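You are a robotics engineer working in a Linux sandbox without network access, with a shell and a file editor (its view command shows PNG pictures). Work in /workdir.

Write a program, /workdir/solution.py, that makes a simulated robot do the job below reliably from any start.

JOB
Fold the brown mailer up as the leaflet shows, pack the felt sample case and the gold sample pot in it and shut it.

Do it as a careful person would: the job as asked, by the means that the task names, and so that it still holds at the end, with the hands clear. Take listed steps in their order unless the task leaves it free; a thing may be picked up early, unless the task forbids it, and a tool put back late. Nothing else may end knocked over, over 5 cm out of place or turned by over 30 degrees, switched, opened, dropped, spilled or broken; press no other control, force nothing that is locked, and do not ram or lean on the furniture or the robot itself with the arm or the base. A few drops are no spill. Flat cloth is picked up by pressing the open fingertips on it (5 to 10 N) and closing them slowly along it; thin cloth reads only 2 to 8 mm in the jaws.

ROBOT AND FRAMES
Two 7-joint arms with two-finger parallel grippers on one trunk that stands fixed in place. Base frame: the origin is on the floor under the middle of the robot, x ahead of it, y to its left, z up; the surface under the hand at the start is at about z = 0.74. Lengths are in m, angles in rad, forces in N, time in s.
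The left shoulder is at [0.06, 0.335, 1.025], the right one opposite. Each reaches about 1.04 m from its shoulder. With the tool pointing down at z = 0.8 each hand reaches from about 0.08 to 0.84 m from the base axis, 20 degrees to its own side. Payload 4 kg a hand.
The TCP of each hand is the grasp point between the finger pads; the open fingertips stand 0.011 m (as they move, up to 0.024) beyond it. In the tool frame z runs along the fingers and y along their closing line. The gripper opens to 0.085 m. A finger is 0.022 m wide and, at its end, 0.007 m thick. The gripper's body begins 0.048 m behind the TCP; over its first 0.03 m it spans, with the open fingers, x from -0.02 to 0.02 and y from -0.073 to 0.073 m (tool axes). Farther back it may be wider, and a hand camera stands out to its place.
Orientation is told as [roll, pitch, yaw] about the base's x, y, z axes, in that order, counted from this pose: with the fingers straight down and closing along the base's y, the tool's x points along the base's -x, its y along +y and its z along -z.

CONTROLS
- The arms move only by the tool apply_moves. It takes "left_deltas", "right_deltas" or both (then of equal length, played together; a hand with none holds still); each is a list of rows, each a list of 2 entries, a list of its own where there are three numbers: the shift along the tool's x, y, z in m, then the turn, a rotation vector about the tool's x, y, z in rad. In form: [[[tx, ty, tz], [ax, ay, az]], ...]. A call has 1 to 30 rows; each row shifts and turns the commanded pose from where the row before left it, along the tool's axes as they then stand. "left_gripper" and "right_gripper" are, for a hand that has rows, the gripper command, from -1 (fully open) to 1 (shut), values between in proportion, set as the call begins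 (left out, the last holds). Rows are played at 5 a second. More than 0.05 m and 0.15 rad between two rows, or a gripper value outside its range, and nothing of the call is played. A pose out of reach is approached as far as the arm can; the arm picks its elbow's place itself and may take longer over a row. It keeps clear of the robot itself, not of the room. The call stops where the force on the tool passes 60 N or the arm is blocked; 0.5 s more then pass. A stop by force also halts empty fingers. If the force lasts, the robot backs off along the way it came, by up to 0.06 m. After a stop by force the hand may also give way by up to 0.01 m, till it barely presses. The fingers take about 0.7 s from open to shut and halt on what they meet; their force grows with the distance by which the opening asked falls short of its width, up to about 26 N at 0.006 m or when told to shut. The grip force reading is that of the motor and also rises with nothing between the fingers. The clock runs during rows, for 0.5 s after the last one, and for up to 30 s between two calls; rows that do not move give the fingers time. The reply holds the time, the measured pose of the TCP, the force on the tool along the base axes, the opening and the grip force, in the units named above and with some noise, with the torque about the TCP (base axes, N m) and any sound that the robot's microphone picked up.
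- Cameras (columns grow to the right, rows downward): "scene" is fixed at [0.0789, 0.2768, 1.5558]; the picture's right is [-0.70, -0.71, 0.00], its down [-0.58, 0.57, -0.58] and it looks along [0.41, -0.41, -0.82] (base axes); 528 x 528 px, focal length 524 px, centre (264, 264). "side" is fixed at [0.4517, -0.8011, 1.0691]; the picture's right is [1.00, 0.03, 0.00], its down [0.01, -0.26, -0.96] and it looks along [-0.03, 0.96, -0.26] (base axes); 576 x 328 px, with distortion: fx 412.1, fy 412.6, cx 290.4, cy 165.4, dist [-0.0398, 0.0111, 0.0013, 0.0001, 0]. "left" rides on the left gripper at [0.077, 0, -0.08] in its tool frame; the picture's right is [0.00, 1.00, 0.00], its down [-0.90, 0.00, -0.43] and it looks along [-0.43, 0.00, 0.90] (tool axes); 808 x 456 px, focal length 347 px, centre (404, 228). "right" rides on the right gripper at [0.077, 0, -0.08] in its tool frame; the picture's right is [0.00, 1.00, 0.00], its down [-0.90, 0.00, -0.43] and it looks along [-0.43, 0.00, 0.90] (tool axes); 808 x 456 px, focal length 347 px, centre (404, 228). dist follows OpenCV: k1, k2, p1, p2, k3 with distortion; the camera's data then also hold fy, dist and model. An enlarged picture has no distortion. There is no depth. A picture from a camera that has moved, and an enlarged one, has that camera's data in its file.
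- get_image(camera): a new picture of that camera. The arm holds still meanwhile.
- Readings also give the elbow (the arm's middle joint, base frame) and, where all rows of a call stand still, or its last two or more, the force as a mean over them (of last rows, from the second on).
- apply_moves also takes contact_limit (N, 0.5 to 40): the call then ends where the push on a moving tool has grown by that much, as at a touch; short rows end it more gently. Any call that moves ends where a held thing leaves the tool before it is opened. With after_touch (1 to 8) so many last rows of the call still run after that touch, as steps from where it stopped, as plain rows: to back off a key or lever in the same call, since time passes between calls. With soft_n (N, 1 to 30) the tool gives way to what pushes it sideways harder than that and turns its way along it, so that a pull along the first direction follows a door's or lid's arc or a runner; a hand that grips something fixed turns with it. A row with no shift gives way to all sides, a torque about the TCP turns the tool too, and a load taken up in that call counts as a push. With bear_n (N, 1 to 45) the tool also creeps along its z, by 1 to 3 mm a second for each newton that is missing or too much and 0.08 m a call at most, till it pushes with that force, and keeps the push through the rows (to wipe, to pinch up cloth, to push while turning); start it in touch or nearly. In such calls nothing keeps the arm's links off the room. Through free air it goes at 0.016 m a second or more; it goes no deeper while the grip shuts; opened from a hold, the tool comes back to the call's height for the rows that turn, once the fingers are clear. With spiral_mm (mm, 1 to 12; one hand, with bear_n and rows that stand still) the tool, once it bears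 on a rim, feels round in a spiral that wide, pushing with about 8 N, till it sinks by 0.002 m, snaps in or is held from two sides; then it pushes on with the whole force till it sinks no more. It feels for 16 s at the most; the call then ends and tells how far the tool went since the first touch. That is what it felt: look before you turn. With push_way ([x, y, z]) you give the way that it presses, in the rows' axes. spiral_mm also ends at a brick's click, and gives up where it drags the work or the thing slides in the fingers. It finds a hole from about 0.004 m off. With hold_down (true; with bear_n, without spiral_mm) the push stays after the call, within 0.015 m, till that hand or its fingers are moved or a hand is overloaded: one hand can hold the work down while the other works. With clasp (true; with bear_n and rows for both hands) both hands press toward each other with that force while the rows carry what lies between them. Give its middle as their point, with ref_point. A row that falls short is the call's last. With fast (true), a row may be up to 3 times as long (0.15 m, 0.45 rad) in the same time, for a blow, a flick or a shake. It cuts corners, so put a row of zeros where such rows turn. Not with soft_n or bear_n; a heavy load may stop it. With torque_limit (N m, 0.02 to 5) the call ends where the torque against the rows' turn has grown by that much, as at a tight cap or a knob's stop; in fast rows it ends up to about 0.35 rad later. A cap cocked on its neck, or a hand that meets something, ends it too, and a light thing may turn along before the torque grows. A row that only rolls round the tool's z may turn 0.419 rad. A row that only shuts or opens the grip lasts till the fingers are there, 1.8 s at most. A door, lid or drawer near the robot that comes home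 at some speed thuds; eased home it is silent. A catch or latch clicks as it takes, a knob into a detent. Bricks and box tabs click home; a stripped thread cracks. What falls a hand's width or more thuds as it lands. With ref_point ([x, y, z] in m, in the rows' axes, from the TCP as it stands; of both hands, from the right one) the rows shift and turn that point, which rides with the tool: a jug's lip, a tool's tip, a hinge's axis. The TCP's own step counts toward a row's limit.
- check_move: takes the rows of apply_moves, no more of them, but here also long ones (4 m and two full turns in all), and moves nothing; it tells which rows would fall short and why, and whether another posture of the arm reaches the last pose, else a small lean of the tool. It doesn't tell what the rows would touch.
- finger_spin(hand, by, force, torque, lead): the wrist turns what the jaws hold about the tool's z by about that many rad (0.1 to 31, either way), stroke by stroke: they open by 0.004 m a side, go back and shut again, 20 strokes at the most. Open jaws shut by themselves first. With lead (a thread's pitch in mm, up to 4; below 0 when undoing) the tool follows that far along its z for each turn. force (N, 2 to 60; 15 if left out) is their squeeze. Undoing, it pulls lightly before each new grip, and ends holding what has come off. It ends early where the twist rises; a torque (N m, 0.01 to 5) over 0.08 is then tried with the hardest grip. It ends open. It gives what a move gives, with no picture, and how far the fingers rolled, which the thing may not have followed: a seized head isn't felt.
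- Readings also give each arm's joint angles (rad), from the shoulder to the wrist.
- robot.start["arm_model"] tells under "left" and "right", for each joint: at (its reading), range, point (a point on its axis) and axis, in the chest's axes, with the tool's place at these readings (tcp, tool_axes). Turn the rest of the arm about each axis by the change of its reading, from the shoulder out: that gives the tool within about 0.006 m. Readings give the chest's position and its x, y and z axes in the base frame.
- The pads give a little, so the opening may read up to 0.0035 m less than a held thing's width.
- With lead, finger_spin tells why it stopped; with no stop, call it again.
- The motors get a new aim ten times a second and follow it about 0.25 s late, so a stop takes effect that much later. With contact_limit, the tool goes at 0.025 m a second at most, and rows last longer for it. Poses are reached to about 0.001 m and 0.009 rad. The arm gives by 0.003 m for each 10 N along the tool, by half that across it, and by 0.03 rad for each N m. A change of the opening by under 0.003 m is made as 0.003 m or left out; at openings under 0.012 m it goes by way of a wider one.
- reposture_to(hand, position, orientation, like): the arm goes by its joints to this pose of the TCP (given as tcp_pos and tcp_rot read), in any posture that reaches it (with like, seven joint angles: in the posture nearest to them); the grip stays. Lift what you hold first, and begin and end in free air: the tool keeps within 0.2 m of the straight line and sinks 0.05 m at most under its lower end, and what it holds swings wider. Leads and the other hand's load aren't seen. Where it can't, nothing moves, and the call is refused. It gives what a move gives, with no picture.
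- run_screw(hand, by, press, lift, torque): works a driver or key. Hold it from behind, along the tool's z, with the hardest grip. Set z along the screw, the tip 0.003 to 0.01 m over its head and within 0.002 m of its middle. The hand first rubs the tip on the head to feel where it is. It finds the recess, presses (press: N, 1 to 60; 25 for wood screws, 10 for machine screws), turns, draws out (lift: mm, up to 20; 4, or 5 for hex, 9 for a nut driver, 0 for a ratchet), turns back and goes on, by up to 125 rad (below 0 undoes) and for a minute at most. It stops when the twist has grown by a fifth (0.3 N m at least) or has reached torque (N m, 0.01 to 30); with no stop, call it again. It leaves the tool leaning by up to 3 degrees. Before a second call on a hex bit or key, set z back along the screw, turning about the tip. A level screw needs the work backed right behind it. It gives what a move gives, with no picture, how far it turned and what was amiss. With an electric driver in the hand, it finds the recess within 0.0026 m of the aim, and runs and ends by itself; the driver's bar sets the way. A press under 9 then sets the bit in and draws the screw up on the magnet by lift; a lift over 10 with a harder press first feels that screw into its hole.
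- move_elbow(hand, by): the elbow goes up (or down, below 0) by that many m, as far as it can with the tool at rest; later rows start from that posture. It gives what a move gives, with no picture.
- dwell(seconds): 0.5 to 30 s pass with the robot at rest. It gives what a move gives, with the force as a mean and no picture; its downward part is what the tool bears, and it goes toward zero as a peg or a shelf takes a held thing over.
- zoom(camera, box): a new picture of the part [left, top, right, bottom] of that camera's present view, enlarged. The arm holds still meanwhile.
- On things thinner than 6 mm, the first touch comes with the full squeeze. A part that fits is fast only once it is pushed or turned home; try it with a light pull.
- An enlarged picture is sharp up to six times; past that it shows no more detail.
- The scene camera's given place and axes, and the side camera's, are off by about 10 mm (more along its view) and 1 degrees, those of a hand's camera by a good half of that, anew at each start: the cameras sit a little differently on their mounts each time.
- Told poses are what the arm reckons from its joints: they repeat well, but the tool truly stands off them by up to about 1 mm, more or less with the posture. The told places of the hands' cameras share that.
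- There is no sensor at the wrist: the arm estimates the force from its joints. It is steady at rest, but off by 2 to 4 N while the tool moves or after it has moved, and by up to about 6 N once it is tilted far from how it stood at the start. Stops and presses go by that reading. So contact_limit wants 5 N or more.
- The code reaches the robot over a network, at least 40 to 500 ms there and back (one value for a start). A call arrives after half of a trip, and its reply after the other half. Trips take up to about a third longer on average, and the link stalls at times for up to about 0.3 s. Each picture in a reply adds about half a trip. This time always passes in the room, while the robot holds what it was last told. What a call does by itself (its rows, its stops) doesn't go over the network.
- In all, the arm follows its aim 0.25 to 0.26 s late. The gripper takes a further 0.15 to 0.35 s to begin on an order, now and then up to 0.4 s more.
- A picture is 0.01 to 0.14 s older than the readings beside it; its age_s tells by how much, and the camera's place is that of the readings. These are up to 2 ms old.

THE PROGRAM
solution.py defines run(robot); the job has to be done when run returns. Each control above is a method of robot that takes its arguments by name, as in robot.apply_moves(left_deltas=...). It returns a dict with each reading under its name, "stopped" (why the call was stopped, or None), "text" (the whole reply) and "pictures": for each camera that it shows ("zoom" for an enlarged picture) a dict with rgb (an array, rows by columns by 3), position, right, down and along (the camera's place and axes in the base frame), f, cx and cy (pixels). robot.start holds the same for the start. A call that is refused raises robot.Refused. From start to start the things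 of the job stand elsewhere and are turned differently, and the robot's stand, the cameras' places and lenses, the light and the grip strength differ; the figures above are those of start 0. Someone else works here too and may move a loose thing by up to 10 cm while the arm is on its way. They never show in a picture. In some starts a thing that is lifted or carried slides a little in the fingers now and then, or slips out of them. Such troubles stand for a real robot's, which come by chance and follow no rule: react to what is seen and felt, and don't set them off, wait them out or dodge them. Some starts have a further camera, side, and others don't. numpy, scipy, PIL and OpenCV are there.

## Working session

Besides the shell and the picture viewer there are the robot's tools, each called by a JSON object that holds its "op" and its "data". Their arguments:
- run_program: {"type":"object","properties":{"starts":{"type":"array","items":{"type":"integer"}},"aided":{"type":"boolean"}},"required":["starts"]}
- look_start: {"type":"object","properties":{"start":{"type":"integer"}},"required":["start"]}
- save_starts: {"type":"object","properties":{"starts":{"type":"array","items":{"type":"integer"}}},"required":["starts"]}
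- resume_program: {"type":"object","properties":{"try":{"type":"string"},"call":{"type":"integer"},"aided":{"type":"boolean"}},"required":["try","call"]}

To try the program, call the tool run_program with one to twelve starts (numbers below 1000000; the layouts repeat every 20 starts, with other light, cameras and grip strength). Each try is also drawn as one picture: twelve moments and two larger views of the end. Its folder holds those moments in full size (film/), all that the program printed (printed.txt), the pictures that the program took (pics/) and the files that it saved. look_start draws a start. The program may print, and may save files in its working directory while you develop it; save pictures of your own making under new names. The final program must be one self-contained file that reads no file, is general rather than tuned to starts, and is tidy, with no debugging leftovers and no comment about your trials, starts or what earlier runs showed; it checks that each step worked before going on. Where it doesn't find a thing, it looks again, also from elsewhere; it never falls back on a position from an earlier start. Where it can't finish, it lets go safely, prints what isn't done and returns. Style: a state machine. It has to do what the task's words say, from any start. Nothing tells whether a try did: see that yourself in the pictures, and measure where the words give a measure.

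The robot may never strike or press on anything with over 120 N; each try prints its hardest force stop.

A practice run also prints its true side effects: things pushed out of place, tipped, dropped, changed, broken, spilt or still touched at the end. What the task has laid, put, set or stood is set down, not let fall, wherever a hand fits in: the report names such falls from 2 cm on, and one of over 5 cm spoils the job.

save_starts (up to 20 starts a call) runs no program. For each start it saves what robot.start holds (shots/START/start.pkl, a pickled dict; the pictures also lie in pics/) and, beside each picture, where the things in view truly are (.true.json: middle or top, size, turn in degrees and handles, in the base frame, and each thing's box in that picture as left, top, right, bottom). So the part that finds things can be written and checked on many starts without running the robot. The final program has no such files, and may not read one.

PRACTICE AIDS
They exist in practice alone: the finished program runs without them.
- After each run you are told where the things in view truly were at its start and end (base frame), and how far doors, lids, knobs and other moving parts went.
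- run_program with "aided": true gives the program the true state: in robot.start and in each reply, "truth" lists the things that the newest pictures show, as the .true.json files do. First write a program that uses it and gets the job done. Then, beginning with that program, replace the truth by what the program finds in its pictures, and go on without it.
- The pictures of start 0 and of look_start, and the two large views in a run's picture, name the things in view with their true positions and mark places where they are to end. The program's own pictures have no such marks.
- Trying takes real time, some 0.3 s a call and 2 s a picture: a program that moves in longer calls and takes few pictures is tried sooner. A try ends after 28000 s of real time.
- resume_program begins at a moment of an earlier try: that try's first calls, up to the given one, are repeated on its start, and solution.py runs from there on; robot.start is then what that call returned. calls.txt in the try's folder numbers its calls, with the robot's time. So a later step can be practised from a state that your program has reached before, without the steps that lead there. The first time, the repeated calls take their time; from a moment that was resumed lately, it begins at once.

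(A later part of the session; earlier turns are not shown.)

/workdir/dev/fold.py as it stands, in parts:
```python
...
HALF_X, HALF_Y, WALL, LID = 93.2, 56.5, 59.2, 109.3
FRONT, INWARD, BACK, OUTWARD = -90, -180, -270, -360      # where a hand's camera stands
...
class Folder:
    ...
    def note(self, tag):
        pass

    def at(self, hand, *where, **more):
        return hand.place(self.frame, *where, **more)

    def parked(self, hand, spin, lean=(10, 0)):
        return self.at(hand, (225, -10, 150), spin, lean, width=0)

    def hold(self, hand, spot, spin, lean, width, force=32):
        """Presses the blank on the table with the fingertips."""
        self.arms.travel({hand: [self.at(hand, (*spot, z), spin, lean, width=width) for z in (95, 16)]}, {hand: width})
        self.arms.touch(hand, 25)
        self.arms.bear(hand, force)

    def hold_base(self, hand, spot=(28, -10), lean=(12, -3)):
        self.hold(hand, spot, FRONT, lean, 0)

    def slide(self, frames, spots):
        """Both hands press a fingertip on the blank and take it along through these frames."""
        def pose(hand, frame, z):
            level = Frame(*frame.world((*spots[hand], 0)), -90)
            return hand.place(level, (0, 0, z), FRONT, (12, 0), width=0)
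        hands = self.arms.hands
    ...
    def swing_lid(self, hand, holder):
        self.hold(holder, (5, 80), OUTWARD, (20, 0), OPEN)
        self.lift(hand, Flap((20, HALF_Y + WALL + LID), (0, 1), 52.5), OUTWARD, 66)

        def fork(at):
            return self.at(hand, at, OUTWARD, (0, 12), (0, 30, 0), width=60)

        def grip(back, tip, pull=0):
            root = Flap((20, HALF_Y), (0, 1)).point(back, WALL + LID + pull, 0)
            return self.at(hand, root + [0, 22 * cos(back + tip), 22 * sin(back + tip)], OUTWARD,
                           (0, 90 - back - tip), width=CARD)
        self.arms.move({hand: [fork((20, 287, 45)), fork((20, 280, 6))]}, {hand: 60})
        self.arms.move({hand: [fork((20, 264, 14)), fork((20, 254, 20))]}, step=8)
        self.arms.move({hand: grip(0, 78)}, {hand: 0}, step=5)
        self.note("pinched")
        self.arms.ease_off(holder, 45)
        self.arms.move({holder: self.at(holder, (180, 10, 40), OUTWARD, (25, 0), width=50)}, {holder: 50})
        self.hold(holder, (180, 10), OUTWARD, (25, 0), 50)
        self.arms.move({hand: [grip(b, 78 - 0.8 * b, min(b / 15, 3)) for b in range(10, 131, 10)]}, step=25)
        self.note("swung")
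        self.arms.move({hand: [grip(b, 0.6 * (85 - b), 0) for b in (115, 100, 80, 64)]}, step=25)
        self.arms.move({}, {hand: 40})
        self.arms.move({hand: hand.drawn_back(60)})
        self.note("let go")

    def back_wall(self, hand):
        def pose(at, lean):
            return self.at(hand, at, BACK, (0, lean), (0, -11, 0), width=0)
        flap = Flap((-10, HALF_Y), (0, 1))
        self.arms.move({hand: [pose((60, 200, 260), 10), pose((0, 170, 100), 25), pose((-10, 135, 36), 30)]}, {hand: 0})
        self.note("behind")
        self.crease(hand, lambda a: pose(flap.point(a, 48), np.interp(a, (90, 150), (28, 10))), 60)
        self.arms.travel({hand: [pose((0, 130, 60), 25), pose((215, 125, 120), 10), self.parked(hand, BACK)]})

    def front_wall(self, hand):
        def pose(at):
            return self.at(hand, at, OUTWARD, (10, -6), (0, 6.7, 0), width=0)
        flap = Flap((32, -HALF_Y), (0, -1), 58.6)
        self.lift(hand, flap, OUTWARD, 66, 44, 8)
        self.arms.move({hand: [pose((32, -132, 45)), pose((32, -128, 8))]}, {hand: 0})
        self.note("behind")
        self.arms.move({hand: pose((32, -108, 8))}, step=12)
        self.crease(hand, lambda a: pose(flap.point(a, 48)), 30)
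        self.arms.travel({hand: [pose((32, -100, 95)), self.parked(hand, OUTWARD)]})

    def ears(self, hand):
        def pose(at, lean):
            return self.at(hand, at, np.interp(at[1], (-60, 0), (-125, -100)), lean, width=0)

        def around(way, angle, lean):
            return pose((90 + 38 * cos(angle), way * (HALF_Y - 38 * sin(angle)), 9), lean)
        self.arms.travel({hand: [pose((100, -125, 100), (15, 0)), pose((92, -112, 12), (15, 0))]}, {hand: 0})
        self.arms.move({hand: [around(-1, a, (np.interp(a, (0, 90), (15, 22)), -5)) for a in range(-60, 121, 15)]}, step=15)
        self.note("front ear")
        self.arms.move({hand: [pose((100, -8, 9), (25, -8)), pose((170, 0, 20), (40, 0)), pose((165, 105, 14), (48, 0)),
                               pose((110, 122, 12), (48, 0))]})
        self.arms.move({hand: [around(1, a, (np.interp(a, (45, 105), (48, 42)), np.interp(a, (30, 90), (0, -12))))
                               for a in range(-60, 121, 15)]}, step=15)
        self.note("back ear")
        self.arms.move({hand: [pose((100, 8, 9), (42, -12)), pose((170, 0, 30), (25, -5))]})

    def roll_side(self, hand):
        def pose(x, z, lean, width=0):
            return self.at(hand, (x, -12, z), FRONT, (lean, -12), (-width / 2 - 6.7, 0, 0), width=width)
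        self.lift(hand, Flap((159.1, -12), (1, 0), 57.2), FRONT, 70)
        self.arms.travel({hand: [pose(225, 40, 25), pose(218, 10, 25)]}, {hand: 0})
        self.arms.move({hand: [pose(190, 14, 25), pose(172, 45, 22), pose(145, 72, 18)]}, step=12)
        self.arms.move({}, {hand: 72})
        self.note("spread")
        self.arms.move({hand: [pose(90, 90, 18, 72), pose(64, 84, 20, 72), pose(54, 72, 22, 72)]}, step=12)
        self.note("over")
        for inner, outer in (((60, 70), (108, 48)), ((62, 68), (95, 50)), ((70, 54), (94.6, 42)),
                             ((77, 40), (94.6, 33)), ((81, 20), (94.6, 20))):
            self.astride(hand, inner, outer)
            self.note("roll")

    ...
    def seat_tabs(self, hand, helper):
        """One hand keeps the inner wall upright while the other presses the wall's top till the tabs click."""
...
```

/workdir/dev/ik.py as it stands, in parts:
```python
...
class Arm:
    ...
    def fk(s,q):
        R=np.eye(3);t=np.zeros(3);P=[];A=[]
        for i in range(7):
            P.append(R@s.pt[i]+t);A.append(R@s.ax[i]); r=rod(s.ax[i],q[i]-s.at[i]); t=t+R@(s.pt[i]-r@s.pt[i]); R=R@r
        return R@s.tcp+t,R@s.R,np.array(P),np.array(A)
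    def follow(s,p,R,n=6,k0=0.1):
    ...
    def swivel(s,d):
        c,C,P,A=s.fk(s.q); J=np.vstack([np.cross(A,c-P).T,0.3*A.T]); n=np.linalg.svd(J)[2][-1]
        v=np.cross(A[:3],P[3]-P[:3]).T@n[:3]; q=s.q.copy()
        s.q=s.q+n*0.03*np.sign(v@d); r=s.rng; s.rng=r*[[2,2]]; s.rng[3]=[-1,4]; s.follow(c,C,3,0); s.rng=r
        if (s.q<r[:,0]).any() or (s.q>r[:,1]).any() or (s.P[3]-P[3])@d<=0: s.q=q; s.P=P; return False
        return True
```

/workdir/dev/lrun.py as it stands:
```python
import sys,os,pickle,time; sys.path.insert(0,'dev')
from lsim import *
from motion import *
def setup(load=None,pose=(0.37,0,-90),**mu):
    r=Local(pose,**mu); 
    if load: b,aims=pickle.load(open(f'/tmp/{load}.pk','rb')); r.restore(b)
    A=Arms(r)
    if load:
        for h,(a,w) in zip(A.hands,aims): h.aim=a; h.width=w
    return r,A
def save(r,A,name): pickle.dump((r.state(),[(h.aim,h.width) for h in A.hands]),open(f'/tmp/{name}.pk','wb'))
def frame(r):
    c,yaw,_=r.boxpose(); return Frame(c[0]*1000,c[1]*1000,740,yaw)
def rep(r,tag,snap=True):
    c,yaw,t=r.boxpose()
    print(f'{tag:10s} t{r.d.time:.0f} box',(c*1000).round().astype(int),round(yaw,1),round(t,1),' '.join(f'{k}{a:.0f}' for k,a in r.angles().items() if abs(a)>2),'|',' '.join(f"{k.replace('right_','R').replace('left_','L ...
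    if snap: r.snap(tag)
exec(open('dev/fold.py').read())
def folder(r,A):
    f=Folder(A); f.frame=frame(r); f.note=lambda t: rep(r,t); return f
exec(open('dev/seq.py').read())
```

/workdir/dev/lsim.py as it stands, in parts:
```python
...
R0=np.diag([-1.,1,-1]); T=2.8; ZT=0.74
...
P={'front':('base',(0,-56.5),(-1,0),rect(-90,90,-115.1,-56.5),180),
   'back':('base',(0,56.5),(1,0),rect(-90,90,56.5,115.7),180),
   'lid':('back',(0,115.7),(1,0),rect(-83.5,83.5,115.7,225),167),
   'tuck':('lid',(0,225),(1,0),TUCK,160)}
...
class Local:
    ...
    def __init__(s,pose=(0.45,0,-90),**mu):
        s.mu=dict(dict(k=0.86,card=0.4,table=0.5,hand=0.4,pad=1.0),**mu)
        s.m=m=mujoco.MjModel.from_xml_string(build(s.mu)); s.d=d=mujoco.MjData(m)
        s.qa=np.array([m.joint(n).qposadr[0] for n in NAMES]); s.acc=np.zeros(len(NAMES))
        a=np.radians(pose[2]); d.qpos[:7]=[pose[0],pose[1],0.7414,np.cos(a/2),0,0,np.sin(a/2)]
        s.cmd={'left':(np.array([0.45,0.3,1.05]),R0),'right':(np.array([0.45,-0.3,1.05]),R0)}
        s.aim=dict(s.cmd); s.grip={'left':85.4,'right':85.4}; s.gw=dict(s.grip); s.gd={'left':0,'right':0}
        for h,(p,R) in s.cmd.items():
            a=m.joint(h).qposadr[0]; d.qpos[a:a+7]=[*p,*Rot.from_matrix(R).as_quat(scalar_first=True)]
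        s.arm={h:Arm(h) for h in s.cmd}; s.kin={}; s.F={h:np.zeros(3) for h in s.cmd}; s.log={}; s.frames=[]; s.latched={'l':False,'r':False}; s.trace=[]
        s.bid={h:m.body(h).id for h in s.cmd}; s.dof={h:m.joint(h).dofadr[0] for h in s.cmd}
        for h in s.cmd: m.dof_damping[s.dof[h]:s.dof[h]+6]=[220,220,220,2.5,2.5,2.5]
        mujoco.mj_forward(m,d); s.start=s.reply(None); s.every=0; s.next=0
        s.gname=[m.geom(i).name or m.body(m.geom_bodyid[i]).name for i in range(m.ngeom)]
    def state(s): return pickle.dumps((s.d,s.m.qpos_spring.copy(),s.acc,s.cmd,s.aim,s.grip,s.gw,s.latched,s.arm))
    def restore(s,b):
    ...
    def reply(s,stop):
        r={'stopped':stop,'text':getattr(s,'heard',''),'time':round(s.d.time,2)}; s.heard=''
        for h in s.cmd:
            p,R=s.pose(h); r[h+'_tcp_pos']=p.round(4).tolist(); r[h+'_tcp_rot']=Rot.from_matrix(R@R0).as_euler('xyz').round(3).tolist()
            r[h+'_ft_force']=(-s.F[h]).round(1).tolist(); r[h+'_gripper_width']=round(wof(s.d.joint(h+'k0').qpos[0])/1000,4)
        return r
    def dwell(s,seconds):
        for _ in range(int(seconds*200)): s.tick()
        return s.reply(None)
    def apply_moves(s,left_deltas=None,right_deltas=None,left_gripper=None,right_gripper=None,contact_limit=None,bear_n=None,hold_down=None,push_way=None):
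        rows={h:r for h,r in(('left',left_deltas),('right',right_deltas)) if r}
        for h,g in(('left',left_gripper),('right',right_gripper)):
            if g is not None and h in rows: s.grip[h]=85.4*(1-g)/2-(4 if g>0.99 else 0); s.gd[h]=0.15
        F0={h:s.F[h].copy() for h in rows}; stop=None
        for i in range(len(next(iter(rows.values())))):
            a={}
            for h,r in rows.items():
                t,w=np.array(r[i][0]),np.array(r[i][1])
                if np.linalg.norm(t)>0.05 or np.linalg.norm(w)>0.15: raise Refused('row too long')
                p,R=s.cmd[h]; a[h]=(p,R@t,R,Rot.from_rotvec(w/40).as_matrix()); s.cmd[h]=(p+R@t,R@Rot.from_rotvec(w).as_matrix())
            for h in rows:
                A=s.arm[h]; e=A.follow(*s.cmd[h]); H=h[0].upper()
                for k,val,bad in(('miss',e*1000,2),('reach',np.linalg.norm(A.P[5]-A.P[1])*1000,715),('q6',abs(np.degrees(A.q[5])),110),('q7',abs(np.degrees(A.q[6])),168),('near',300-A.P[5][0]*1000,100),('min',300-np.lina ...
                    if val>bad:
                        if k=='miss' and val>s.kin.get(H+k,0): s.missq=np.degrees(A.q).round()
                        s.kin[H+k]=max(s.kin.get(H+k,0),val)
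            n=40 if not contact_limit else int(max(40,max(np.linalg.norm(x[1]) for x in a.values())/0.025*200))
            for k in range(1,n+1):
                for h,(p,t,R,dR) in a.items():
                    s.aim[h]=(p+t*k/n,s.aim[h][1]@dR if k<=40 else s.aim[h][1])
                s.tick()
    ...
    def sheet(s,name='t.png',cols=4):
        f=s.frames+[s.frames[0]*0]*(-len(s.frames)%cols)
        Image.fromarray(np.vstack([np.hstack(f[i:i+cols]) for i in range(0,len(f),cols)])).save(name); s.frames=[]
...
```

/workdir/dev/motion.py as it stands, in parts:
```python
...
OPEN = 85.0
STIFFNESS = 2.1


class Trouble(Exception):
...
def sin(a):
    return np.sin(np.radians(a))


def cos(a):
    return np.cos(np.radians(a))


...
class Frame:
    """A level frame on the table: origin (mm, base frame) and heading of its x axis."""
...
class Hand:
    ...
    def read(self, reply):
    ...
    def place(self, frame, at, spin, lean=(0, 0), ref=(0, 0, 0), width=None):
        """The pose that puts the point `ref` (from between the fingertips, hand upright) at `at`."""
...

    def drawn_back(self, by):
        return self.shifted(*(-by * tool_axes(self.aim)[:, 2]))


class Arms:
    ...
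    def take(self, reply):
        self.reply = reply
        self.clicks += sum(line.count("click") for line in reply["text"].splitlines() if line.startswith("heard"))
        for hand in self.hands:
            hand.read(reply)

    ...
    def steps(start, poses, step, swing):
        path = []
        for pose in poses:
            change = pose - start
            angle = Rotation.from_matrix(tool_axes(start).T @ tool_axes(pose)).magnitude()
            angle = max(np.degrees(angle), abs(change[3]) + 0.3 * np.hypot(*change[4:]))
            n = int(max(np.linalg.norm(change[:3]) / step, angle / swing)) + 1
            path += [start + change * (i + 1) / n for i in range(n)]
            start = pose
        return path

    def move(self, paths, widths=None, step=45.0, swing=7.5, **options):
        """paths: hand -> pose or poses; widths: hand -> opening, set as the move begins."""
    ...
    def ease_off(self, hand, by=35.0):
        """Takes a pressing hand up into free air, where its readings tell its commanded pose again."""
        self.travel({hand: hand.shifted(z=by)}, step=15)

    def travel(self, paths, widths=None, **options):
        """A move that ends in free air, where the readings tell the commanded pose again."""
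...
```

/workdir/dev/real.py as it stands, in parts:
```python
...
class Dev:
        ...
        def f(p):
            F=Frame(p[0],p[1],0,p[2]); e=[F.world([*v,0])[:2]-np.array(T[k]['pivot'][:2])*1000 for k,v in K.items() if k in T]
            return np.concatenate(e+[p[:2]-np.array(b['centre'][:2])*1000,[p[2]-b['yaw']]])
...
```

```bash
cd /workdir; python - <<'E'
s=open('dev/lsim.py').read()
s=s.replace("('min',300-np.linalg.norm(A.P[5]-A.P[1])*1000,45)):","('min',300-np.linalg.norm(A.P[5]-A.P[1])*1000,45),('elb',max(A.P[3][1],A.P[5][1])*1000,350)):")
s=s.replace("""r[h+'_ft_force']=""","""r[h+'_elbow']=s.arm[h].fk(s.arm[h].q)[2][3].tolist(); r[h+'_joint angles']=s.arm[h].q.tolist(); r[h+'_ft_force']=""")
s=s.replace("    def dwell(s,seconds):","""    def move_elbow(s,hand,by):
        A=s.arm[hand]; A.follow(*s.cmd[hand]); z=A.P[3][2]
        while (A.P[3][2]-z)/by<1 and A.swivel(np.array([0,0,np.sign(by)])): pass
        return s.dwell(1)
    def dwell(s,seconds):""")
s=s.replace("np.linalg.norm(w)>0.15:","np.linalg.norm(w)>(0.419 if np.linalg.norm([*t*10,*w[:2]])<1e-6 else 0.15):")
s=s.replace("mujoco.mj_forward(m,d); s.start=s.reply(None)","""for h in s.cmd:
            A=s.arm[h]; c,C,_,_=A.fk(A.q)
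            for t in np.linspace(0,1,10): A.follow(c+t*(s.cmd[h][0]-c),R0)
        mujoco.mj_forward(m,d); s.start=s.reply(None)""")
s=s.replace("s.cmd={'left':(np.array([0.45,0.3,1.05]),R0),'right':(np.array([0.45,-0.3,1.05]),R0)}","s.cmd={'left':(np.array([0.45,0.13,1.05]),R0),'right':(np.array([0.45,-0.3,1.05]),R0)}")
open('dev/lsim.py','w').write(s)

s=open('dev/motion.py').read()
s=s.replace("""            n = int(max(np.linalg.norm(change[:3]) / step, angle / swing)) + 1
""","""            only_rolls = not change[[0, 1, 2, 4, 5]].any()
            n = int(max(np.linalg.norm(change[:3]) / step, angle / (ROLL if only_rolls else swing))) + 1
""").replace("STIFFNESS = 2.1\n","STIFFNESS = 2.1\nROLL = 18.0\n")
s=s.replace("""    def drawn_back(self, by):""","""    def spun(self, frame, spin):
        pose = self.aim.copy()
        pose[3] = self.place(frame, (0, 0, 0), spin)[3]
        return pose

    def drawn_back(self, by):""")
s+='''
    def tuck_elbow(self):
        """Raises the left elbow as far as it goes, which keeps it off the wall at that side."""
        self.take(self.robot.move_elbow(hand="left", by=0.15))
'''
open('dev/motion.py','w').write(s)

s=open('dev/fold.py').read()
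s=s.replace("""        self.arms.travel({hand: [self.at(hand, (*spot, z), spin, lean, width=width) for z in (95, 16)]}, {hand: width})
""","""        above = self.at(hand, (spot[0], spot[1] + 0.3 * min(lean[1], 0) * 4, 95), spin, lean, width=width)
        self.arms.travel({hand: [above, self.at(hand, (*spot, 16), spin, lean, width=width)]}, {hand: width})
""")
s=s.replace("""    def parked(self, hand, spin, lean=(10, 0)):
        return self.at(hand, (225, -10, 150), spin, lean, width=0)
""","""    def parked(self, hand, spin):
        return self.at(hand, (200, -60, 150), spin, width=0)

    def park(self, spins):
        \"\"\"Takes hands to their sides of the mailer and rolls them there.\"\"\"
        paths = {}
        for hand, spin in spins.items():
            spot = self.parked(hand, spin)
            paths[hand] = [np.r_[spot[:3], hand.aim[3], 0, 0], spot]
        self.arms.travel(paths)
""")
s=s.replace("return hand.place(level, (0, 0, z), FRONT, (12, 0), width=0)","return hand.place(level, (0, 0, z), OUTWARD, (6, 0), width=0)")
i=s.index("    def ears"); j=s.index("    def roll_side")
s=s[:i]+'''    def ears(self, hand):
        def pose(at, lean):
            return self.at(hand, at, OUTWARD, lean, width=0)

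        def around(way, angle, lean):
            return pose((90 + 38 * cos(angle), way * (HALF_Y - 38 * sin(angle)), 9), lean)
        self.arms.travel({hand: [pose((100, -125, 100), (15, 0)), pose((92, -112, 12), (15, 0))]}, {hand: 0})
        self.arms.move({hand: [around(-1, a, (np.interp(a, (0, 90), (15, 32)), np.interp(a, (0, 90), (0, -5)))) for a in range(-60, 121, 15)]}, step=15)
        self.note("front ear")
        self.arms.move({hand: [pose((100, -8, 9), (32, -8)), pose((160, 0, 16), (34, 0)), pose((156, 105, 14), (34, 0)),
                               pose((112, 118, 12), (34, 0))]})
        self.note("behind")
        self.arms.move({hand: [around(1, a, (np.interp(a, (45, 105), (34, 38)), np.interp(a, (30, 90), (0, -22))))
                               for a in range(-60, 121, 15)]}, step=15)
        self.note("back ear")
        self.arms.move({hand: [pose((100, 6, 9), (38, -22)), pose((170, 0, 30), (20, -10))]})

'''+s[j:]
s=s.replace("[pose(225, 40, 25), pose(218, 10, 25)]","[pose(225, 40, 15), pose(218, 10, 15)]").replace("[pose(190, 14, 25), pose(172, 45, 22), pose(145, 72, 18)]","[pose(190, 14, 17), pose(172, 45, 18), pose(145, 72, 18)]")
s=s.replace("""pose((215, 125, 120), 10), self.parked(hand, BACK)]})""","""pose((215, 125, 120), 10), self.at(hand, (225, 0, 150), BACK, width=0)]})""")
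s=s.replace("""        self.arms.travel({hand: [pose((32, -100, 95)), self.parked(hand, OUTWARD)]})""","""        self.arms.travel({hand: pose((32, -100, 95))})""")
open('dev/fold.py','w').write(s)
E
cat > dev/seq.py <<'E'


def between(a,b,n=8): return [Frame(*(a.origin+(b.origin-a.origin)*t),a.yaw+(b.yaw-a.yaw)*t) for t in np.linspace(0,1,n+1)[1:]]
def slide_to(f,locate,goal,spots):
    for _ in range(3):
        f.frame=locate()
        if np.linalg.norm(f.frame.origin-goal.origin)<15 and abs(f.frame.yaw-goal.yaw)<4: return
        far=Frame(*(goal.origin+0.15*(goal.origin-f.frame.origin)),goal.yaw+0.15*(goal.yaw-f.frame.yaw))
        f.slide(between(f.frame,far,4),spots)
def phase1(f,A,L,R,locate,xt,y):
    f.frame=Frame(xt+60,y,740,-90); f.park({L:OUTWARD,R:OUTWARD}); A.tuck_elbow()
    slide_to(f,locate,Frame(xt,y,740,-90),{L:(-120,10),R:(120,10)})
    A.travel({L:f.at(L,(150,60,130),OUTWARD,(15,0)),R:f.at(R,(150,200,130),OUTWARD,(0,0))})
    f.swing_lid(R,L); f.back_wall(R); f.note('back')
    A.ease_off(L,45); f.park({L:OUTWARD,R:OUTWARD})
def phase2(f,A,L,R,locate,xw,y):
    slide_to(f,locate,Frame(xw,y,740,-90),{L:(-180,-15),R:(180,-15)})
    f.park({L:OUTWARD,R:FRONT})
    f.hold_base(R,(50,21),(14,-17)); f.frame=locate(); f.front_wall(L); f.note('front')
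    f.ears(L); f.note('ears'); A.ease_off(R,80); f.park({L:FRONT,R:OUTWARD})
    f.hold_base(L); f.frame=locate(); f.ears(R); f.note('ears'); f.park({R:FRONT})
def phase3(f,A,L,R,locate):
    f.roll_side(R); f.seat_tabs(R,L)
    A.travel({L:f.parked(L,FRONT)}); f.frame=locate(); f.hold_base(R); f.frame=locate()
    f.roll_side(L); f.seat_tabs(L,R)
    f.park({R:FRONT,L:FRONT})
E
cat > dev/l1.py <<'E'
from lrun import *
import sys
r,A=setup(pose=(0.42,0,-100)); L,R=A.hands; f=folder(r,A)
r.views=[(60,25)]; r.kw=dict(scale=800,at=(0,60,110)); loc=lambda:frame(r)
try:
    phase1(f,A,L,R,loc,float(sys.argv[1]),-55); save(r,A,'p1')
finally: r.sheet(cols=5)
E
cat > dev/l2.py <<'E'
from lrun import *
import sys
r,A=setup('p1'); L,R=A.hands; f=folder(r,A)
r.views=[(-60,25)]; r.kw=dict(scale=1000,at=(0,0,110)); loc=lambda:frame(r)
try:
    phase2(f,A,L,R,loc,float(sys.argv[1]),-55); save(r,A,'p2')
finally: r.sheet(cols=5)
E
cat > dev/l3.py <<'E'
from lrun import *
import sys
r,A=setup('p2'); L,R=A.hands; f=folder(r,A)
r.views=[(0,20)]; r.kw=dict(scale=1000,at=(0,0,110)); loc=lambda:frame(r)
try:
    phase3(f,A,L,R,loc); save(r,A,'p3')
finally: r.sheet(cols=6)
E
time python dev/l1.py 340; time python dev/l2.py 460
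```

```text
slid       t14 box [336 -54 741] -91.0 0.0  | Lpad0:lout=15 Lpad1:lout=17 Rpad0:rout=14 Rpad1:rout=13 
lifted     t29 box [336 -54 741] -91.0 0.0 tuck62 | Rpad0:rout=2 Rpad1:rout=2 Lpad1:lout=6 Lpad1:base=8 Lpad0:lid=8 Rpad1:table=6 Rpad1:tuck=7 
pinched    t34 box [336 -54 741] -91.0 0.0 tuck78 | Lpad1:base=8 Lpad0:lid=8 Rpad1:tuck=10 Rpad0:tuck=14 
swung      t48 box [334 -54 751] -91.5 0.1 back118 lid19 tuck-32 rout-2 lout-8 lin8 | Lpad1:base=7 Lpad0:lid=6 Rpad0:tuck=26 Rpad1:tuck=25 Lpad0:lin=9 Lpad1:lin=9 !Lelb=402 !Rq7=172 !Rnear=105 
let go     t52 box [336 -55 741] -91.1 0.0 back57 lid3 tuck9 | Rpad0:tuck=31 Rpad1:tuck=31 Lpad0:lin=8 Lpad1:lin=8 
behind     t57 box [336 -55 741] -91.2 0.0 back57 lid3 tuck9 | Lpad0:lin=8 Lpad1:lin=8 
creased    t62 box [335 -55 741] -91.3 0.0 back161 lid9 tuck8 rbe-90 lbe-90 | Lpad0:lin=8 Lpad1:lin=8 Rblock:tuck=0 Rblock:lid=8 Rpad1:back=15 Rpad0:back=14 
back       t67 box [335 -55 741] -91.4 0.0 back84 lid5 tuck8 rbe-45 lbe-45 | Rpad0:back=4 Rpad1:back=4 Lpad0:lin=8 Lpad1:lin=8 
slid       t79 box [471 -55 741] -89.9 0.0 back84 lid4 tuck8 rbe-45 lbe-45 | Lpad0:lin=10 Lpad1:lin=9 Rpad0:rin=9 Rpad1:rin=10 
lifted     t98 box [473 -55 741] -90.3 0.0 front61 back84 lid4 tuck8 rbe-45 lbe-45 | Rpad0:rin=5 Rpad1:rin=5 Lpad0:lin=5 Lpad1:lin=5 Rpad1:base=33 Lpad1:table=19 Lpad1:front=10 
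behind     t100 box [473 -55 741] -90.3 0.0 front28 back84 lid4 tuck8 rbe-45 lbe-45 | Rpad1:base=32 Lpad1:front=8 
creased    t108 box [473 -55 741] -90.5 0.0 front162 back84 lid4 tuck8 rfe-90 rbe-45 lfe-90 lbe-45 | Rpad1:base=34 Lback0:front=3 Lpad0:front=36 
front      t111 box [473 -55 741] -90.5 0.0 front87 back84 lid4 tuck8 rfe-46 rbe-45 lfe-46 lbe-45 | Rpad1:base=33 Lpad0:front=29 Lback0:front=1 
front ear  t116 box [478 -58 741] -93.2 0.0 front85 back84 lid4 tuck8 rfe-45 rbe-45 lfe140 lbe-45 | Rpad1:base=36 Lcoup0:lfe=3 Lfoll0:lfe=2 Lback0:lfe=19 Lpad0:lfe=2 Lpad1:lfe=8 Lback1:lfe=1 Lfoll1:lfe=12 Lpad1:base=1 !Lelb=385 
behind     t118 box [478 -58 741] -93.2 0.0 front85 back87 lid4 tuck8 rfe-45 rbe-45 lfe74 lbe-62 | Rpad1:base=32 Lpad1:lfe=2 Lfoll1:lfe=4 Lpad1:lbe=13 !Lelb=465 
back ear   t121 box [439 -80 741] -58.5 0.0 front86 back85 lid7 tuck8 rfe-45 rbe-45 lfe74 lbe-144 | Rpad1:base=48 Lpad1:lbe=34 Lblock:lwing=0 !Lelb=431 
ears       t122 box [439 -80 741] -58.4 0.0 front86 back85 lid5 tuck8 rfe-45 rbe-45 lfe74 lbe-77 | Rpad1:base=33 Lpad1:lbe=8 Lpad0:lbe=1 !Lelb=435 
front ear  t140 box [ 463 -162  742] -57.7 0.4 front92 back86 lid30 tuck8 rfe134 rbe-44 lfe73 lbe-73 lwing21 | Rpad1:base=29 Lcoup1:lwing=2 Lpad1:lwing=1 Lback1:lwing=1 Lfoll1:lbe=2 Lcoup1:lbe=31 Rcoup1:rfe=3 Rfoll1:rfe=2 Rback1:rfe=3 Rpad1:rfe=3 Rpad0:rfe=14 Rpad0:rout=11 Rpad0:base=14 Rcoup0:front=13 Rcoup0:rfe=1 !Lelb=429 
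behind     t142 box [ 463 -162  741] -57.6 0.0 front88 back95 lid18 tuck8 rfe71 rbe-44 lfe73 lbe-88 lwing11 | Rcoup0:front=10 Rpad0:rfe=3 Lcoup1:lwing=1 Lcoup1:lbe=26 Rpad0:base=5 Lpad0:table=18 
back ear   t145 box [ 390 -148  742] -80.8 0.1 front87 back84 lid10 tuck8 rfe71 rbe-67 lfe73 lbe-90 lwing6 | Lpad0:table=19 Lcoup1:lwing=1 Lcoup1:lbe=3 Rfoll0:rbe=13 Rback0:rbe=1 Lcoup1:lid=1 
ears       t147 box [ 390 -149  741] -81.2 0.0 front87 back85 lid11 tuck8 rfe71 rbe-46 lfe73 lbe-87 lwing6 | Lpad0:table=19 Rfoll0:rbe=7 Lcoup1:lbe=2 
real	0m21.056s
user	0m20.986s
sys	0m0.088s

real	0m16.854s
user	0m16.968s
sys	0m0.077s
```

```bash
cd /workdir; python - <<'E'
s=open('dev/fold.py').read()
i=s.index("    def ears"); j=s.index("    def roll_side")
s=s[:i]+'''    def ears(self, hand):
        def pose(x, y, lean, z=22):
            return self.at(hand, (x, y, z), OUTWARD, lean, width=0)

        def around(way, angle, lean):
            return pose(90 + 36 * cos(angle), way * (HALF_Y - 36 * sin(angle)), lean)
        sweep = range(-80, 116, 15)
        self.arms.travel({hand: [pose(92, -125, (12, 0), 100), pose(90, -118, (12, 0))]}, {hand: 0})
        self.arms.move({hand: [around(-1, a, (np.interp(a, (0, 90), (12, 25)), -4)) for a in sweep]}, step=15)
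        self.note("front ear")
        self.arms.move({hand: [pose(100, -12, (28, -6)), pose(152, -5, (30, 0)), pose(152, 112, (30, 0)), pose(90, 120, (30, 0))]})
        self.note("behind")
        self.arms.move({hand: [around(1, a, (np.interp(a, (45, 105), (30, 36)), np.interp(a, (30, 90), (0, -22))))
                               for a in sweep]}, step=15)
        self.note("back ear")
        self.arms.move({hand: [pose(100, 10, (36, -22)), pose(160, 0, (20, -10), 40)]})

'''+s[j:]
s=s.replace("""self.at(holder, (180, 10, 40), OUTWARD, (25, 0), width=50)""","""self.at(holder, (185, 0, 40), OUTWARD, (14, 0), width=50)""").replace("(180, 10), OUTWARD, (25, 0), 50)","(185, 0), OUTWARD, (14, 0), 50)")
open('dev/fold.py','w').write(s)
s=open('dev/seq.py').read()
s=s.replace("f.park({L:OUTWARD,R:OUTWARD}); A.tuck_elbow()","f.park({L:FRONT,R:FRONT}); A.tuck_elbow(); f.park({L:OUTWARD,R:OUTWARD})")
open('dev/seq.py','w').write(s)
E
time python dev/l1.py 340; time python dev/l2.py 460; python dev/l3.py
```

```text
slid       t15 box [337 -54 741] -91.0 0.0  | Lpad0:lout=14 Lpad1:lout=14 Rpad0:rout=13 Rpad1:rout=12 
lifted     t30 box [336 -54 741] -90.9 0.0 tuck62 | Rpad0:rout=2 Rpad1:rout=2 Lpad1:lout=6 Lpad1:base=8 Lpad0:lid=8 Rpad1:table=8 Rpad1:tuck=8 
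pinched    t35 box [336 -54 741] -90.9 0.0 tuck78 | Lpad1:base=8 Lpad0:lid=8 Rpad1:tuck=11 Rpad0:tuck=13 
swung      t49 box [335 -53 752] -91.3 0.4 back119 lid18 tuck-33 rout-2 lout-11 lin9 | Lpad1:base=7 Lpad0:lid=7 Rpad0:tuck=72 Rpad1:tuck=71 Lpad0:lin=8 Lpad1:lin=8 !Rq7=172 !Rnear=105 
let go     t53 box [336 -55 741] -91.0 0.0 back58 lid3 tuck9 | Rpad0:tuck=26 Rpad1:tuck=23 Lpad0:lin=8 Lpad1:lin=8 
behind     t58 box [336 -55 741] -91.1 0.0 back57 lid2 tuck9 | Lpad0:lin=8 Lpad1:lin=8 
creased    t64 box [335 -55 741] -91.3 0.0 back161 lid12 tuck8 rbe-90 lbe-90 | Lpad0:lin=8 Lpad1:lin=8 Rblock:tuck=0 Rblock:lid=3 Rpad1:back=10 Rpad0:back=9 
back       t69 box [335 -55 741] -91.4 0.0 back85 lid8 tuck8 rbe-45 lbe-45 | Rpad0:back=6 Rpad1:back=7 Lpad0:lin=8 Lpad1:lin=8 
slid       t81 box [471 -55 741] -90.0 0.0 back85 lid7 tuck8 rbe-45 lbe-45 | Lpad0:lin=9 Lpad1:lin=9 Rpad0:rin=9 Rpad1:rin=10 
lifted     t99 box [473 -55 741] -90.3 0.0 front61 back85 lid7 tuck8 rbe-45 lbe-45 | Rpad0:rin=2 Rpad1:rin=2 Lpad0:lin=2 Lpad1:lin=2 Rpad1:base=32 Lpad1:table=5 Lpad1:front=10 
behind     t102 box [473 -55 741] -90.3 0.0 front28 back85 lid7 tuck8 rbe-45 lbe-45 | Rpad1:base=32 Lpad1:front=9 
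creased    t110 box [473 -55 741] -90.5 0.0 front162 back84 lid7 tuck8 rfe-90 rbe-45 lfe-90 lbe-45 | Rpad1:base=34 Lback0:front=3 Lpad0:front=35 
front      t113 box [473 -55 741] -90.5 0.0 front87 back84 lid7 tuck8 rfe-46 rbe-45 lfe-46 lbe-45 | Rpad1:base=33 Lpad0:front=35 Lback0:front=1 
front ear  t117 box [480 -60 741] -94.6 0.0 front136 back85 lid8 tuck8 rfe-45 rbe-45 lfe-10 lbe-45 | Rpad1:base=45 Lback0:lfe=7 Lpad0:lfe=25 
behind     t120 box [488 -56 741] -100.9 0.0 front87 back87 lid7 tuck8 rfe-46 rbe-45 lfe-35 lbe-73 | Rpad1:base=37 Lpad0:lfe=18 Lpad1:lfe=9 Lpad0:lbe=1 
back ear   t123 box [487 -57 741] -100.5 0.0 front86 back86 lid9 tuck8 rfe-46 rbe-45 lfe-46 lbe-46 lwing4 | Rpad1:base=32 Lpad0:lbe=3 Lblock:lwing=1 Rblock:lid=1 Rblock:rwing=0 Lcoup1:lfe=6 Lcoup1:front=11 
ears       t124 box [487 -57 741] -100.5 0.0 front84 back86 lid9 tuck8 rfe-46 rbe-45 lfe-37 lbe-46 lwing4 | Rpad1:base=32 Lcoup1:front=9 Lcoup1:lfe=1 
front ear  t142 box [487 -57 741] -100.5 0.0 front87 back84 lid8 tuck8 rfe132 rbe-44 lfe-36 lbe-45 lwing3 | Rpad1:base=29 Lpad0:base=32 Rback1:rfe=2 Lcoup0:front=1 Rpad1:rfe=2 Rpad0:rfe=2 
behind     t145 box [488 -56 741] -99.9 0.0 front86 back93 lid12 tuck8 rfe70 rbe-44 rwing-24 lfe-36 lbe-45 lwing3 | Lpad0:base=32 Rpad0:rfe=1 Rpad1:rfe=0 Rcoup0:rwing=6 
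back ear   t148 box [481 -57 741] -104.0 0.0 front85 back141 lid-57 tuck7 rfe70 rbe-38 rwing69 lfe-36 lbe-53 lwing3 | Lpad0:base=43 Rcoup0:rwing=4 Lbody:tuck=0 Lblock:lid=4 Rback0:rbe=31 Rblock:rwing=5 Rback0:back=13 
ears       t149 box [477 -63 741] -109.0 0.0 front82 back83 lid-29 tuck8 rfe69 rbe-34 rwing33 lfe-36 lbe-45 lwing3 | Lpad0:base=41 Rback0:back=15 Lblock:lid=3 Rcoup0:rwing=4 Rback0:rbe=24 Lcoup0:front=1 Rpad0:rbe=11 
lifted     t160 box [478 -62 741] -109.1 0.0 front83 back83 lid-28 tuck8 rfe84 rbe-34 rwing32 rout64 rtop-5 rin-70 lfe-36 lbe-45 lwing2 | Lpad0:base=32 Lcoup0:front=0 Rpad1:table=6 Rpad1:rin=4 Rpad0:rout=1 Rback0:rfe=0 Rpad0:rfe=1 
spread     t166 box [478 -62 741] -109.1 0.0 front82 back83 lid-28 tuck8 rfe87 rbe-42 rwing32 rout77 rtop9 lfe-36 lbe-45 lwing2 | Lpad0:base=32 Rpad1:rin=1 Rback0:rin=3 Rfoll0:rin=3 !Rmin=53 
over       t168 box [478 -62 741] -109.1 0.0 front82 back83 lid-29 tuck8 rfe88 rbe-49 rwing32 rout85 rtop12 rin84 lfe-36 lbe-45 lwing2 | Lpad0:base=32 Rback0:rin=1 Rpad0:rin=2 
roll       t169 box [478 -62 741] -109.1 0.0 front83 back83 lid-29 tuck8 rfe87 rbe-42 rwing32 rout75 rtop12 rin92 lfe-36 lbe-45 lwing2 | Lpad0:base=32 Rpad0:rin=1 
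roll       t170 box [478 -62 741] -109.1 0.0 front83 back83 lid-29 tuck8 rfe89 rbe-46 rwing32 rout87 rtop10 rin88 lfe-36 lbe-45 lwing2 | Lpad0:base=32 Rpad0:rin=3 Rpad1:rout=5 
roll       t171 box [478 -62 741] -109.1 0.0 front83 back83 lid-29 tuck8 rfe89 rbe-46 rwing32 rout88 rtop15 rin111 lfe-35 lbe-45 lwing2 | Lpad0:base=32 Rpad1:rout=10 Rpad0:rin=4 
roll       t172 box [478 -62 741] -109.2 0.0 front83 back83 lid-29 tuck8 rfe89 rbe-47 rwing32 rout89 rtop24 rin131 lfe-35 lbe-45 lwing2 | Lpad0:base=32 Rpad1:rout=11 Rpad0:rin=3 
roll       t173 box [478 -62 741] -109.3 0.0 front84 back83 lid-29 tuck8 rfe90 rbe-48 rwing32 rout90 rtop39 rin132 lfe-35 lbe-45 lwing2 | Lpad0:base=34 Rpad0:rin=8 Rpad1:rout=10 Lcoup0:front=0 
press      t179 box [476 -63 741] -109.2 0.0 front84 back83 lid-28 tuck8 rfe89 rbe-51 rwing32 rout89 rtop78 rin97 lfe-35 lbe-45 lwing2 | Lpad0:base=26 Lcoup0:front=0 Rpad1:rout=4 Rpad0:rin=3 Lcoup1:Rblock=1 Lpad0:rtop=8 Lpad0:rin=12 Lpad1:rtop=8 !Lelb=454 
shut       t180 box [476 -63 741] -109.3 0.0 front84 back84 lid-28 tuck8 rfe89 rbe-51 rwing32 rout89 rtop75 rin105 lfe-35 lbe-45 lwing2 | Rpad1:rout=28 Lpad0:rtop=7 Lpad1:rtop=7 Lpad0:rin=16 Rpad0:rin=26 
open       t181 box [476 -63 741] -109.3 0.0 front84 back84 lid-28 tuck8 rfe89 rbe-51 rwing32 rout89 rtop79 rin95 lfe-35 lbe-45 lwing2 | Rpad1:rout=29 Lpad0:rtop=3 Lpad1:rtop=3 Lpad0:rin=18 Rpad0:rin=13 
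press      t182 box [476 -63 741] -109.3 0.0 front84 back84 lid-28 tuck8 rfe89 rbe-51 rwing32 rout89 rtop92 rin87 lfe-35 lbe-45 lwing2 | Rpad1:rout=1 Lpad0:rtop=6 Lpad1:rtop=6 Lpad0:rin=17 Rpad0:rin=0 !Lelb=382 
shut       t183 box [476 -63 741] -109.2 0.0 front84 back84 lid-28 tuck8 rfe89 rbe-52 rwing32 rout89 rtop92 rin89 lfe-35 lbe-45 lwing2 | Lpad0:rtop=5 Lpad1:rtop=5 Lpad0:rin=13 Rpad1:rout=30 Lpad1:rin=9 Rpad0:rin=25 
open       t184 box [476 -64 742] -109.2 0.5 front84 back84 lid-29 tuck8 rfe89 rbe-52 rwing32 rout89 rtop92 rin89 lfe-35 lbe-45 lwing2 | Rpad1:rout=28 Lpad0:rtop=1 Lpad1:rtop=1 Lpad0:rin=8 Lpad1:rin=8 Rpad0:rin=24 
press      t185 box [476 -64 742] -109.3 0.5 front84 back84 lid-30 tuck8 rfe89 rbe-52 rwing32 rout89 rtop92 rin89 lfe-35 lbe-45 lwing2 | Rpad1:rout=2 Lpad0:rin=10 Lpad1:rin=10 Lpad1:rtop=2 !Lelb=383 
shut       t186 box [476 -64 742] -109.3 0.1 front84 back84 lid-30 tuck8 rfe89 rbe-53 rwing32 rout89 rtop91 rin90 lfe-35 lbe-45 lwing2 | Rpad1:rout=32 Lpad0:rin=11 Lpad1:rin=20 Lpad1:rtop=5 Rpad0:rin=24 
open       t187 box [475 -66 741] -109.8 0.0 front84 back84 lid-29 tuck8 rfe89 rbe-55 rwing32 rout90 rtop91 rin90 lfe-35 lbe-45 lwing2 | Rpad1:rout=32 Lpad1:rin=8 Rpad0:rin=20 
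free       t193 box [491 -72 743] -119.2 1.0 front84 back79 lid-29 tuck8 rfe89 rbe-48 rwing32 rout90 rtop90 rin90 lfe-35 lbe-44 lwing2 | Rpad1:rout=2 Lpad1:rin=4 Rknuckle0:rin=1 Rpad0:rin=0 !Lelb=493 
lifted     t207 box [492 -74 741] -120.6 0.0 front85 back84 lid-27 tuck8 rfe89 rbe-53 rwing32 rout89 rtop90 rin90 lfe-36 lbe-44 lwing2 lout64 ltop-5 lin-70 | Rcoup1:rtop=5 Rpad1:base=33 Lpad0:table=5 Lpad0:lin=4 Lpad1:lout=2 !Lelb=448 
spread     t213 box [491 -74 741] -120.6 0.0 front85 back84 lid-28 tuck8 rfe89 rbe-53 rwing32 rout89 rtop90 rin90 lfe-44 lbe-46 lwing2 lout77 ltop9 | Rpad1:base=33 Rcoup1:rtop=1 Lpad0:lin=1 Lback1:lin=2 Lfoll1:lin=3 !Lelb=489 
over       t215 box [491 -74 741] -120.6 0.0 front84 back84 lid-28 tuck8 rfe89 rbe-54 rwing32 rout89 rtop90 rin90 lfe-50 lbe-52 lwing2 lout85 ltop12 lin84 | Rpad1:base=33 Lback1:lin=1 Lpad1:lin=2 !Lelb=456 
roll       t215 box [491 -74 741] -120.6 0.0 front84 back84 lid-28 tuck8 rfe89 rbe-54 rwing32 rout89 rtop90 rin90 lfe-43 lbe-46 lwing2 lout76 ltop12 lin91 | Rpad1:base=32 Lpad1:lin=1 !Lelb=453 
roll       t216 box [491 -74 741] -120.6 0.0 front84 back84 lid-28 tuck8 rfe89 rbe-54 rwing32 rout89 rtop90 rin90 lfe-52 lbe-54 lwing2 lout88 ltop10 lin87 | Rpad1:base=32 Lpad1:lin=2 Lpad0:lout=4 !Lelb=468 
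roll       t217 box [491 -74 741] -120.5 0.0 front84 back84 lid-28 tuck8 rfe89 rbe-54 rwing32 rout89 rtop90 rin90 lfe-52 lbe-54 lwing2 lout89 ltop15 lin111 | Rpad1:base=32 Lpad0:lout=8 Lpad1:lin=2 !Lelb=464 
roll       t218 box [491 -74 741] -120.5 0.0 front84 back84 lid-28 tuck8 rfe89 rbe-54 rwing32 rout89 rtop90 rin90 lfe-51 lbe-54 lwing2 lout87 ltop17 lin137 | Rpad1:base=32 Lpad0:lout=5 Lpad1:lin=3 !Lelb=451 
roll       t219 box [491 -75 741] -120.5 0.0 front83 back84 lid-28 tuck8 rfe89 rbe-54 rwing32 rout89 rtop90 rin90 lfe-50 lbe-54 lwing2 lout88 ltop19 lin151 | Rpad1:base=32 Lpad0:lout=8 Lpad1:lin=2 !Lelb=404 
press      t225 box [489 -77 741] -120.4 0.0 front83 back84 lid-27 tuck8 rfe89 rbe-56 rwing32 rout90 rtop90 rin90 lfe-47 lbe-51 lwing2 lout83 ltop62 lin118 | Rpad1:base=31 Lpad0:lout=5 Lpad1:lin=1 Rpad1:lin=8 Rpad0:lin=8 
shut       t226 box [490 -75 741] -120.2 0.0 front83 back84 lid-28 tuck8 rfe89 rbe-54 rwing32 rout89 rtop90 rin90 lfe-49 lbe-53 lwing2 lout87 ltop41 lin141 | Lpad0:lout=28 Lpad1:lin=17 Rpad0:lin=20 Rpad1:lin=14 
open       t227 box [491 -82 742] -117.6 0.2 front83 back83 lid-28 tuck8 rfe89 rbe-53 rwing32 rout89 rtop90 rin90 lfe-44 lbe-46 lwing2 lout78 ltop43 lin139 | Lpad0:lout=27 Lpad1:lin=6 Rpad0:lin=19 
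press      t228 box [491 -83 742] -117.6 0.1 front83 back83 lid-28 tuck8 rfe89 rbe-52 rwing32 rout89 rtop90 rin90 lfe-44 lbe-46 lwing2 lout79 ltop43 lin139 | Lpad0:lout=4 Lpad1:lin=1 Rpad0:lin=3 
shut       t229 box [492 -73 741] -120.2 0.0 front84 back84 lid-28 tuck8 rfe89 rbe-54 rwing32 rout89 rtop90 rin90 lfe-54 lbe-56 lwing2 lout90 ltop24 lin156 | Lpad0:lout=27 Lpad1:lin=20 Rpad0:lin=10 
open       t230 box [490 -83 742] -118.3 0.1 front83 back83 lid-29 tuck8 rfe89 rbe-52 rwing32 rout89 rtop90 rin90 lfe-43 lbe-46 lwing2 lout78 ltop39 lin142 | Lpad0:lout=15 Lpad1:lin=7 Rpad0:lin=6 
press      t231 box [490 -83 742] -118.1 0.1 front83 back83 lid-29 tuck8 rfe89 rbe-52 rwing32 rout89 rtop90 rin90 lfe-43 lbe-46 lwing2 lout78 ltop39 lin142 | Lpad0:lout=3 Lpad1:lin=1 Rpad0:lin=2 
shut       t232 box [492 -74 741] -120.2 0.0 front84 back84 lid-28 tuck8 rfe89 rbe-54 rwing32 rout89 rtop90 rin90 lfe-54 lbe-55 lwing2 lout90 ltop24 lin156 | Lpad0:lout=29 Lpad1:lin=25 Rpad0:lin=7 
open       t233 box [490 -83 742] -118.3 0.1 front83 back83 lid-29 tuck8 rfe89 rbe-52 rwing32 rout89 rtop90 rin90 lfe-43 lbe-46 lwing2 lout78 ltop39 lin142 | Lpad0:lout=15 Lpad1:lin=7 Rpad0:lin=5 
free       t239 box [512 -39 794] -123.3 27.5 front83 back81 lid-28 tuck8 rfe89 rbe-51 rwing32 rout90 rtop90 rin90 lfe-37 lbe-45 lwing2 lout48 ltop36 lin120 | Lpad0:lout=5 Lpad1:lin=2 Rpad0:lin=3 !Lelb=420 
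real	0m21.537s
user	0m21.650s
sys	0m0.059s

real	0m16.095s
user	0m16.193s
sys	0m0.072s
```

```bash
cd /workdir; python - <<'E'
s=open('dev/fold.py').read()
i=s.index("    def ears"); j=s.index("    def roll_side")
s=s[:i]+'''    def ears(self, hand):
        """Sweeps both ears of one side inward, with the hand leaning away from each ear and under the wing."""
        def pose(x, y, lean, z=12):
            return self.at(hand, (x, y, z), OUTWARD, lean, width=0)

        def sweep(way, angles, outward, backward):
            return [pose(90 + 38 * cos(a), way * (HALF_Y - 38 * sin(a)), (np.interp(a, angles, outward), np.interp(a, angles, backward)))
                    for a in range(-75, 121, 15)]
        self.arms.travel({hand: [pose(95, -120, (-4, -10), 100), pose(95, -114, (-4, -10))]}, {hand: 0})
        self.arms.move({hand: sweep(-1, (-45, 0, 90, 120), (-4, 4, 18, 20), (-10, -10, -4, 0))}, step=15)
        self.note("front ear")
        self.arms.move({hand: [pose(100, -12, (24, -4)), pose(152, -5, (30, 0)), pose(152, 112, (30, 14)), pose(98, 116, (12, 24))]})
        self.note("behind")
        self.arms.move({hand: sweep(1, (-75, -40, -15, 10, 45, 90), (10, 16, 27, 32, 34, 36), (24, 24, 16, 4, -10, -22))}, step=15)
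        self.note("back ear")
        self.arms.move({hand: [pose(100, 10, (36, -22)), pose(160, 0, (20, -10), 40)]})

'''+s[j:]
open('dev/fold.py','w').write(s)
E
python dev/l2.py 450 | tail -n +6
```

```text
front ear  t117 box [464 -61 741] -91.5 0.0 front93 back85 lid7 tuck8 rfe-45 rbe-45 lfe129 lbe-45 | Rpad1:base=36 Lback0:lfe=14 Lpad0:lfe=11 Lpad1:lfe=5 Lfoll1:lfe=18 Lcoup1:front=5 
behind     t120 box [464 -61 741] -91.4 0.0 front88 back85 lid7 tuck8 rfe-45 rbe-45 lfe68 lbe-45 | Rpad1:base=32 Lcoup1:front=4 Lfoll1:lfe=10 Lpad1:lfe=2 Lpad0:lfe=1 
back ear   t124 box [464 -61 741] -91.4 0.0 front87 back91 lid8 tuck8 rfe-45 rbe-45 lfe95 lbe122 | Rpad1:base=32 Lback1:lbe=1 Lpad1:lbe=1 Lfoll1:lfe=0 Lpad0:lbe=2 Lback1:lfe=1 Lcoup1:lfe=1 
ears       t125 box [464 -61 741] -91.4 0.0 front85 back87 lid8 tuck8 rfe-45 rbe-45 lfe65 lbe64 | Rpad1:base=32 Lcoup1:lfe=1 Lpad0:lbe=1 Lfoll1:lfe=0 Lback1:lfe=5 Lpad1:lbe=1 
front ear  t143 box [464 -61 741] -91.3 0.0 front79 back85 lid8 tuck8 rfe135 rbe-44 lfe66 lbe63 | Rpad1:base=30 Lpad0:base=33 Rback1:rfe=2 Rfoll1:rfe=3 Rpad1:rfe=2 Rpad0:rfe=2 Rcoup0:rfe=4 !Rq7=170 
behind     t145 box [464 -61 741] -91.3 0.0 front85 back85 lid8 tuck8 rfe71 rbe-44 lfe66 lbe63 | Lpad0:base=33 Rpad0:rfe=1 
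back ear   t149 box [464 -60 741] -90.8 0.0 front86 back85 lid8 tuck8 rfe101 rbe130 rwing5 lfe66 lbe63 | Lpad0:base=33 Rback0:rbe=1 Rpad0:rbe=2 Rpad1:rbe=2 Rfoll0:rfe=0 Rcoup1:rwing=7 Rcoup0:rfe=1 
ears       t150 box [464 -60 741] -90.8 0.0 front85 back86 lid8 tuck8 rfe71 rbe68 rwing5 lfe66 lbe63 | Lpad0:base=33 Rcoup0:rfe=1 Rpad1:rbe=1 Rfoll0:rfe=0 Rpad0:rbe=1 
```

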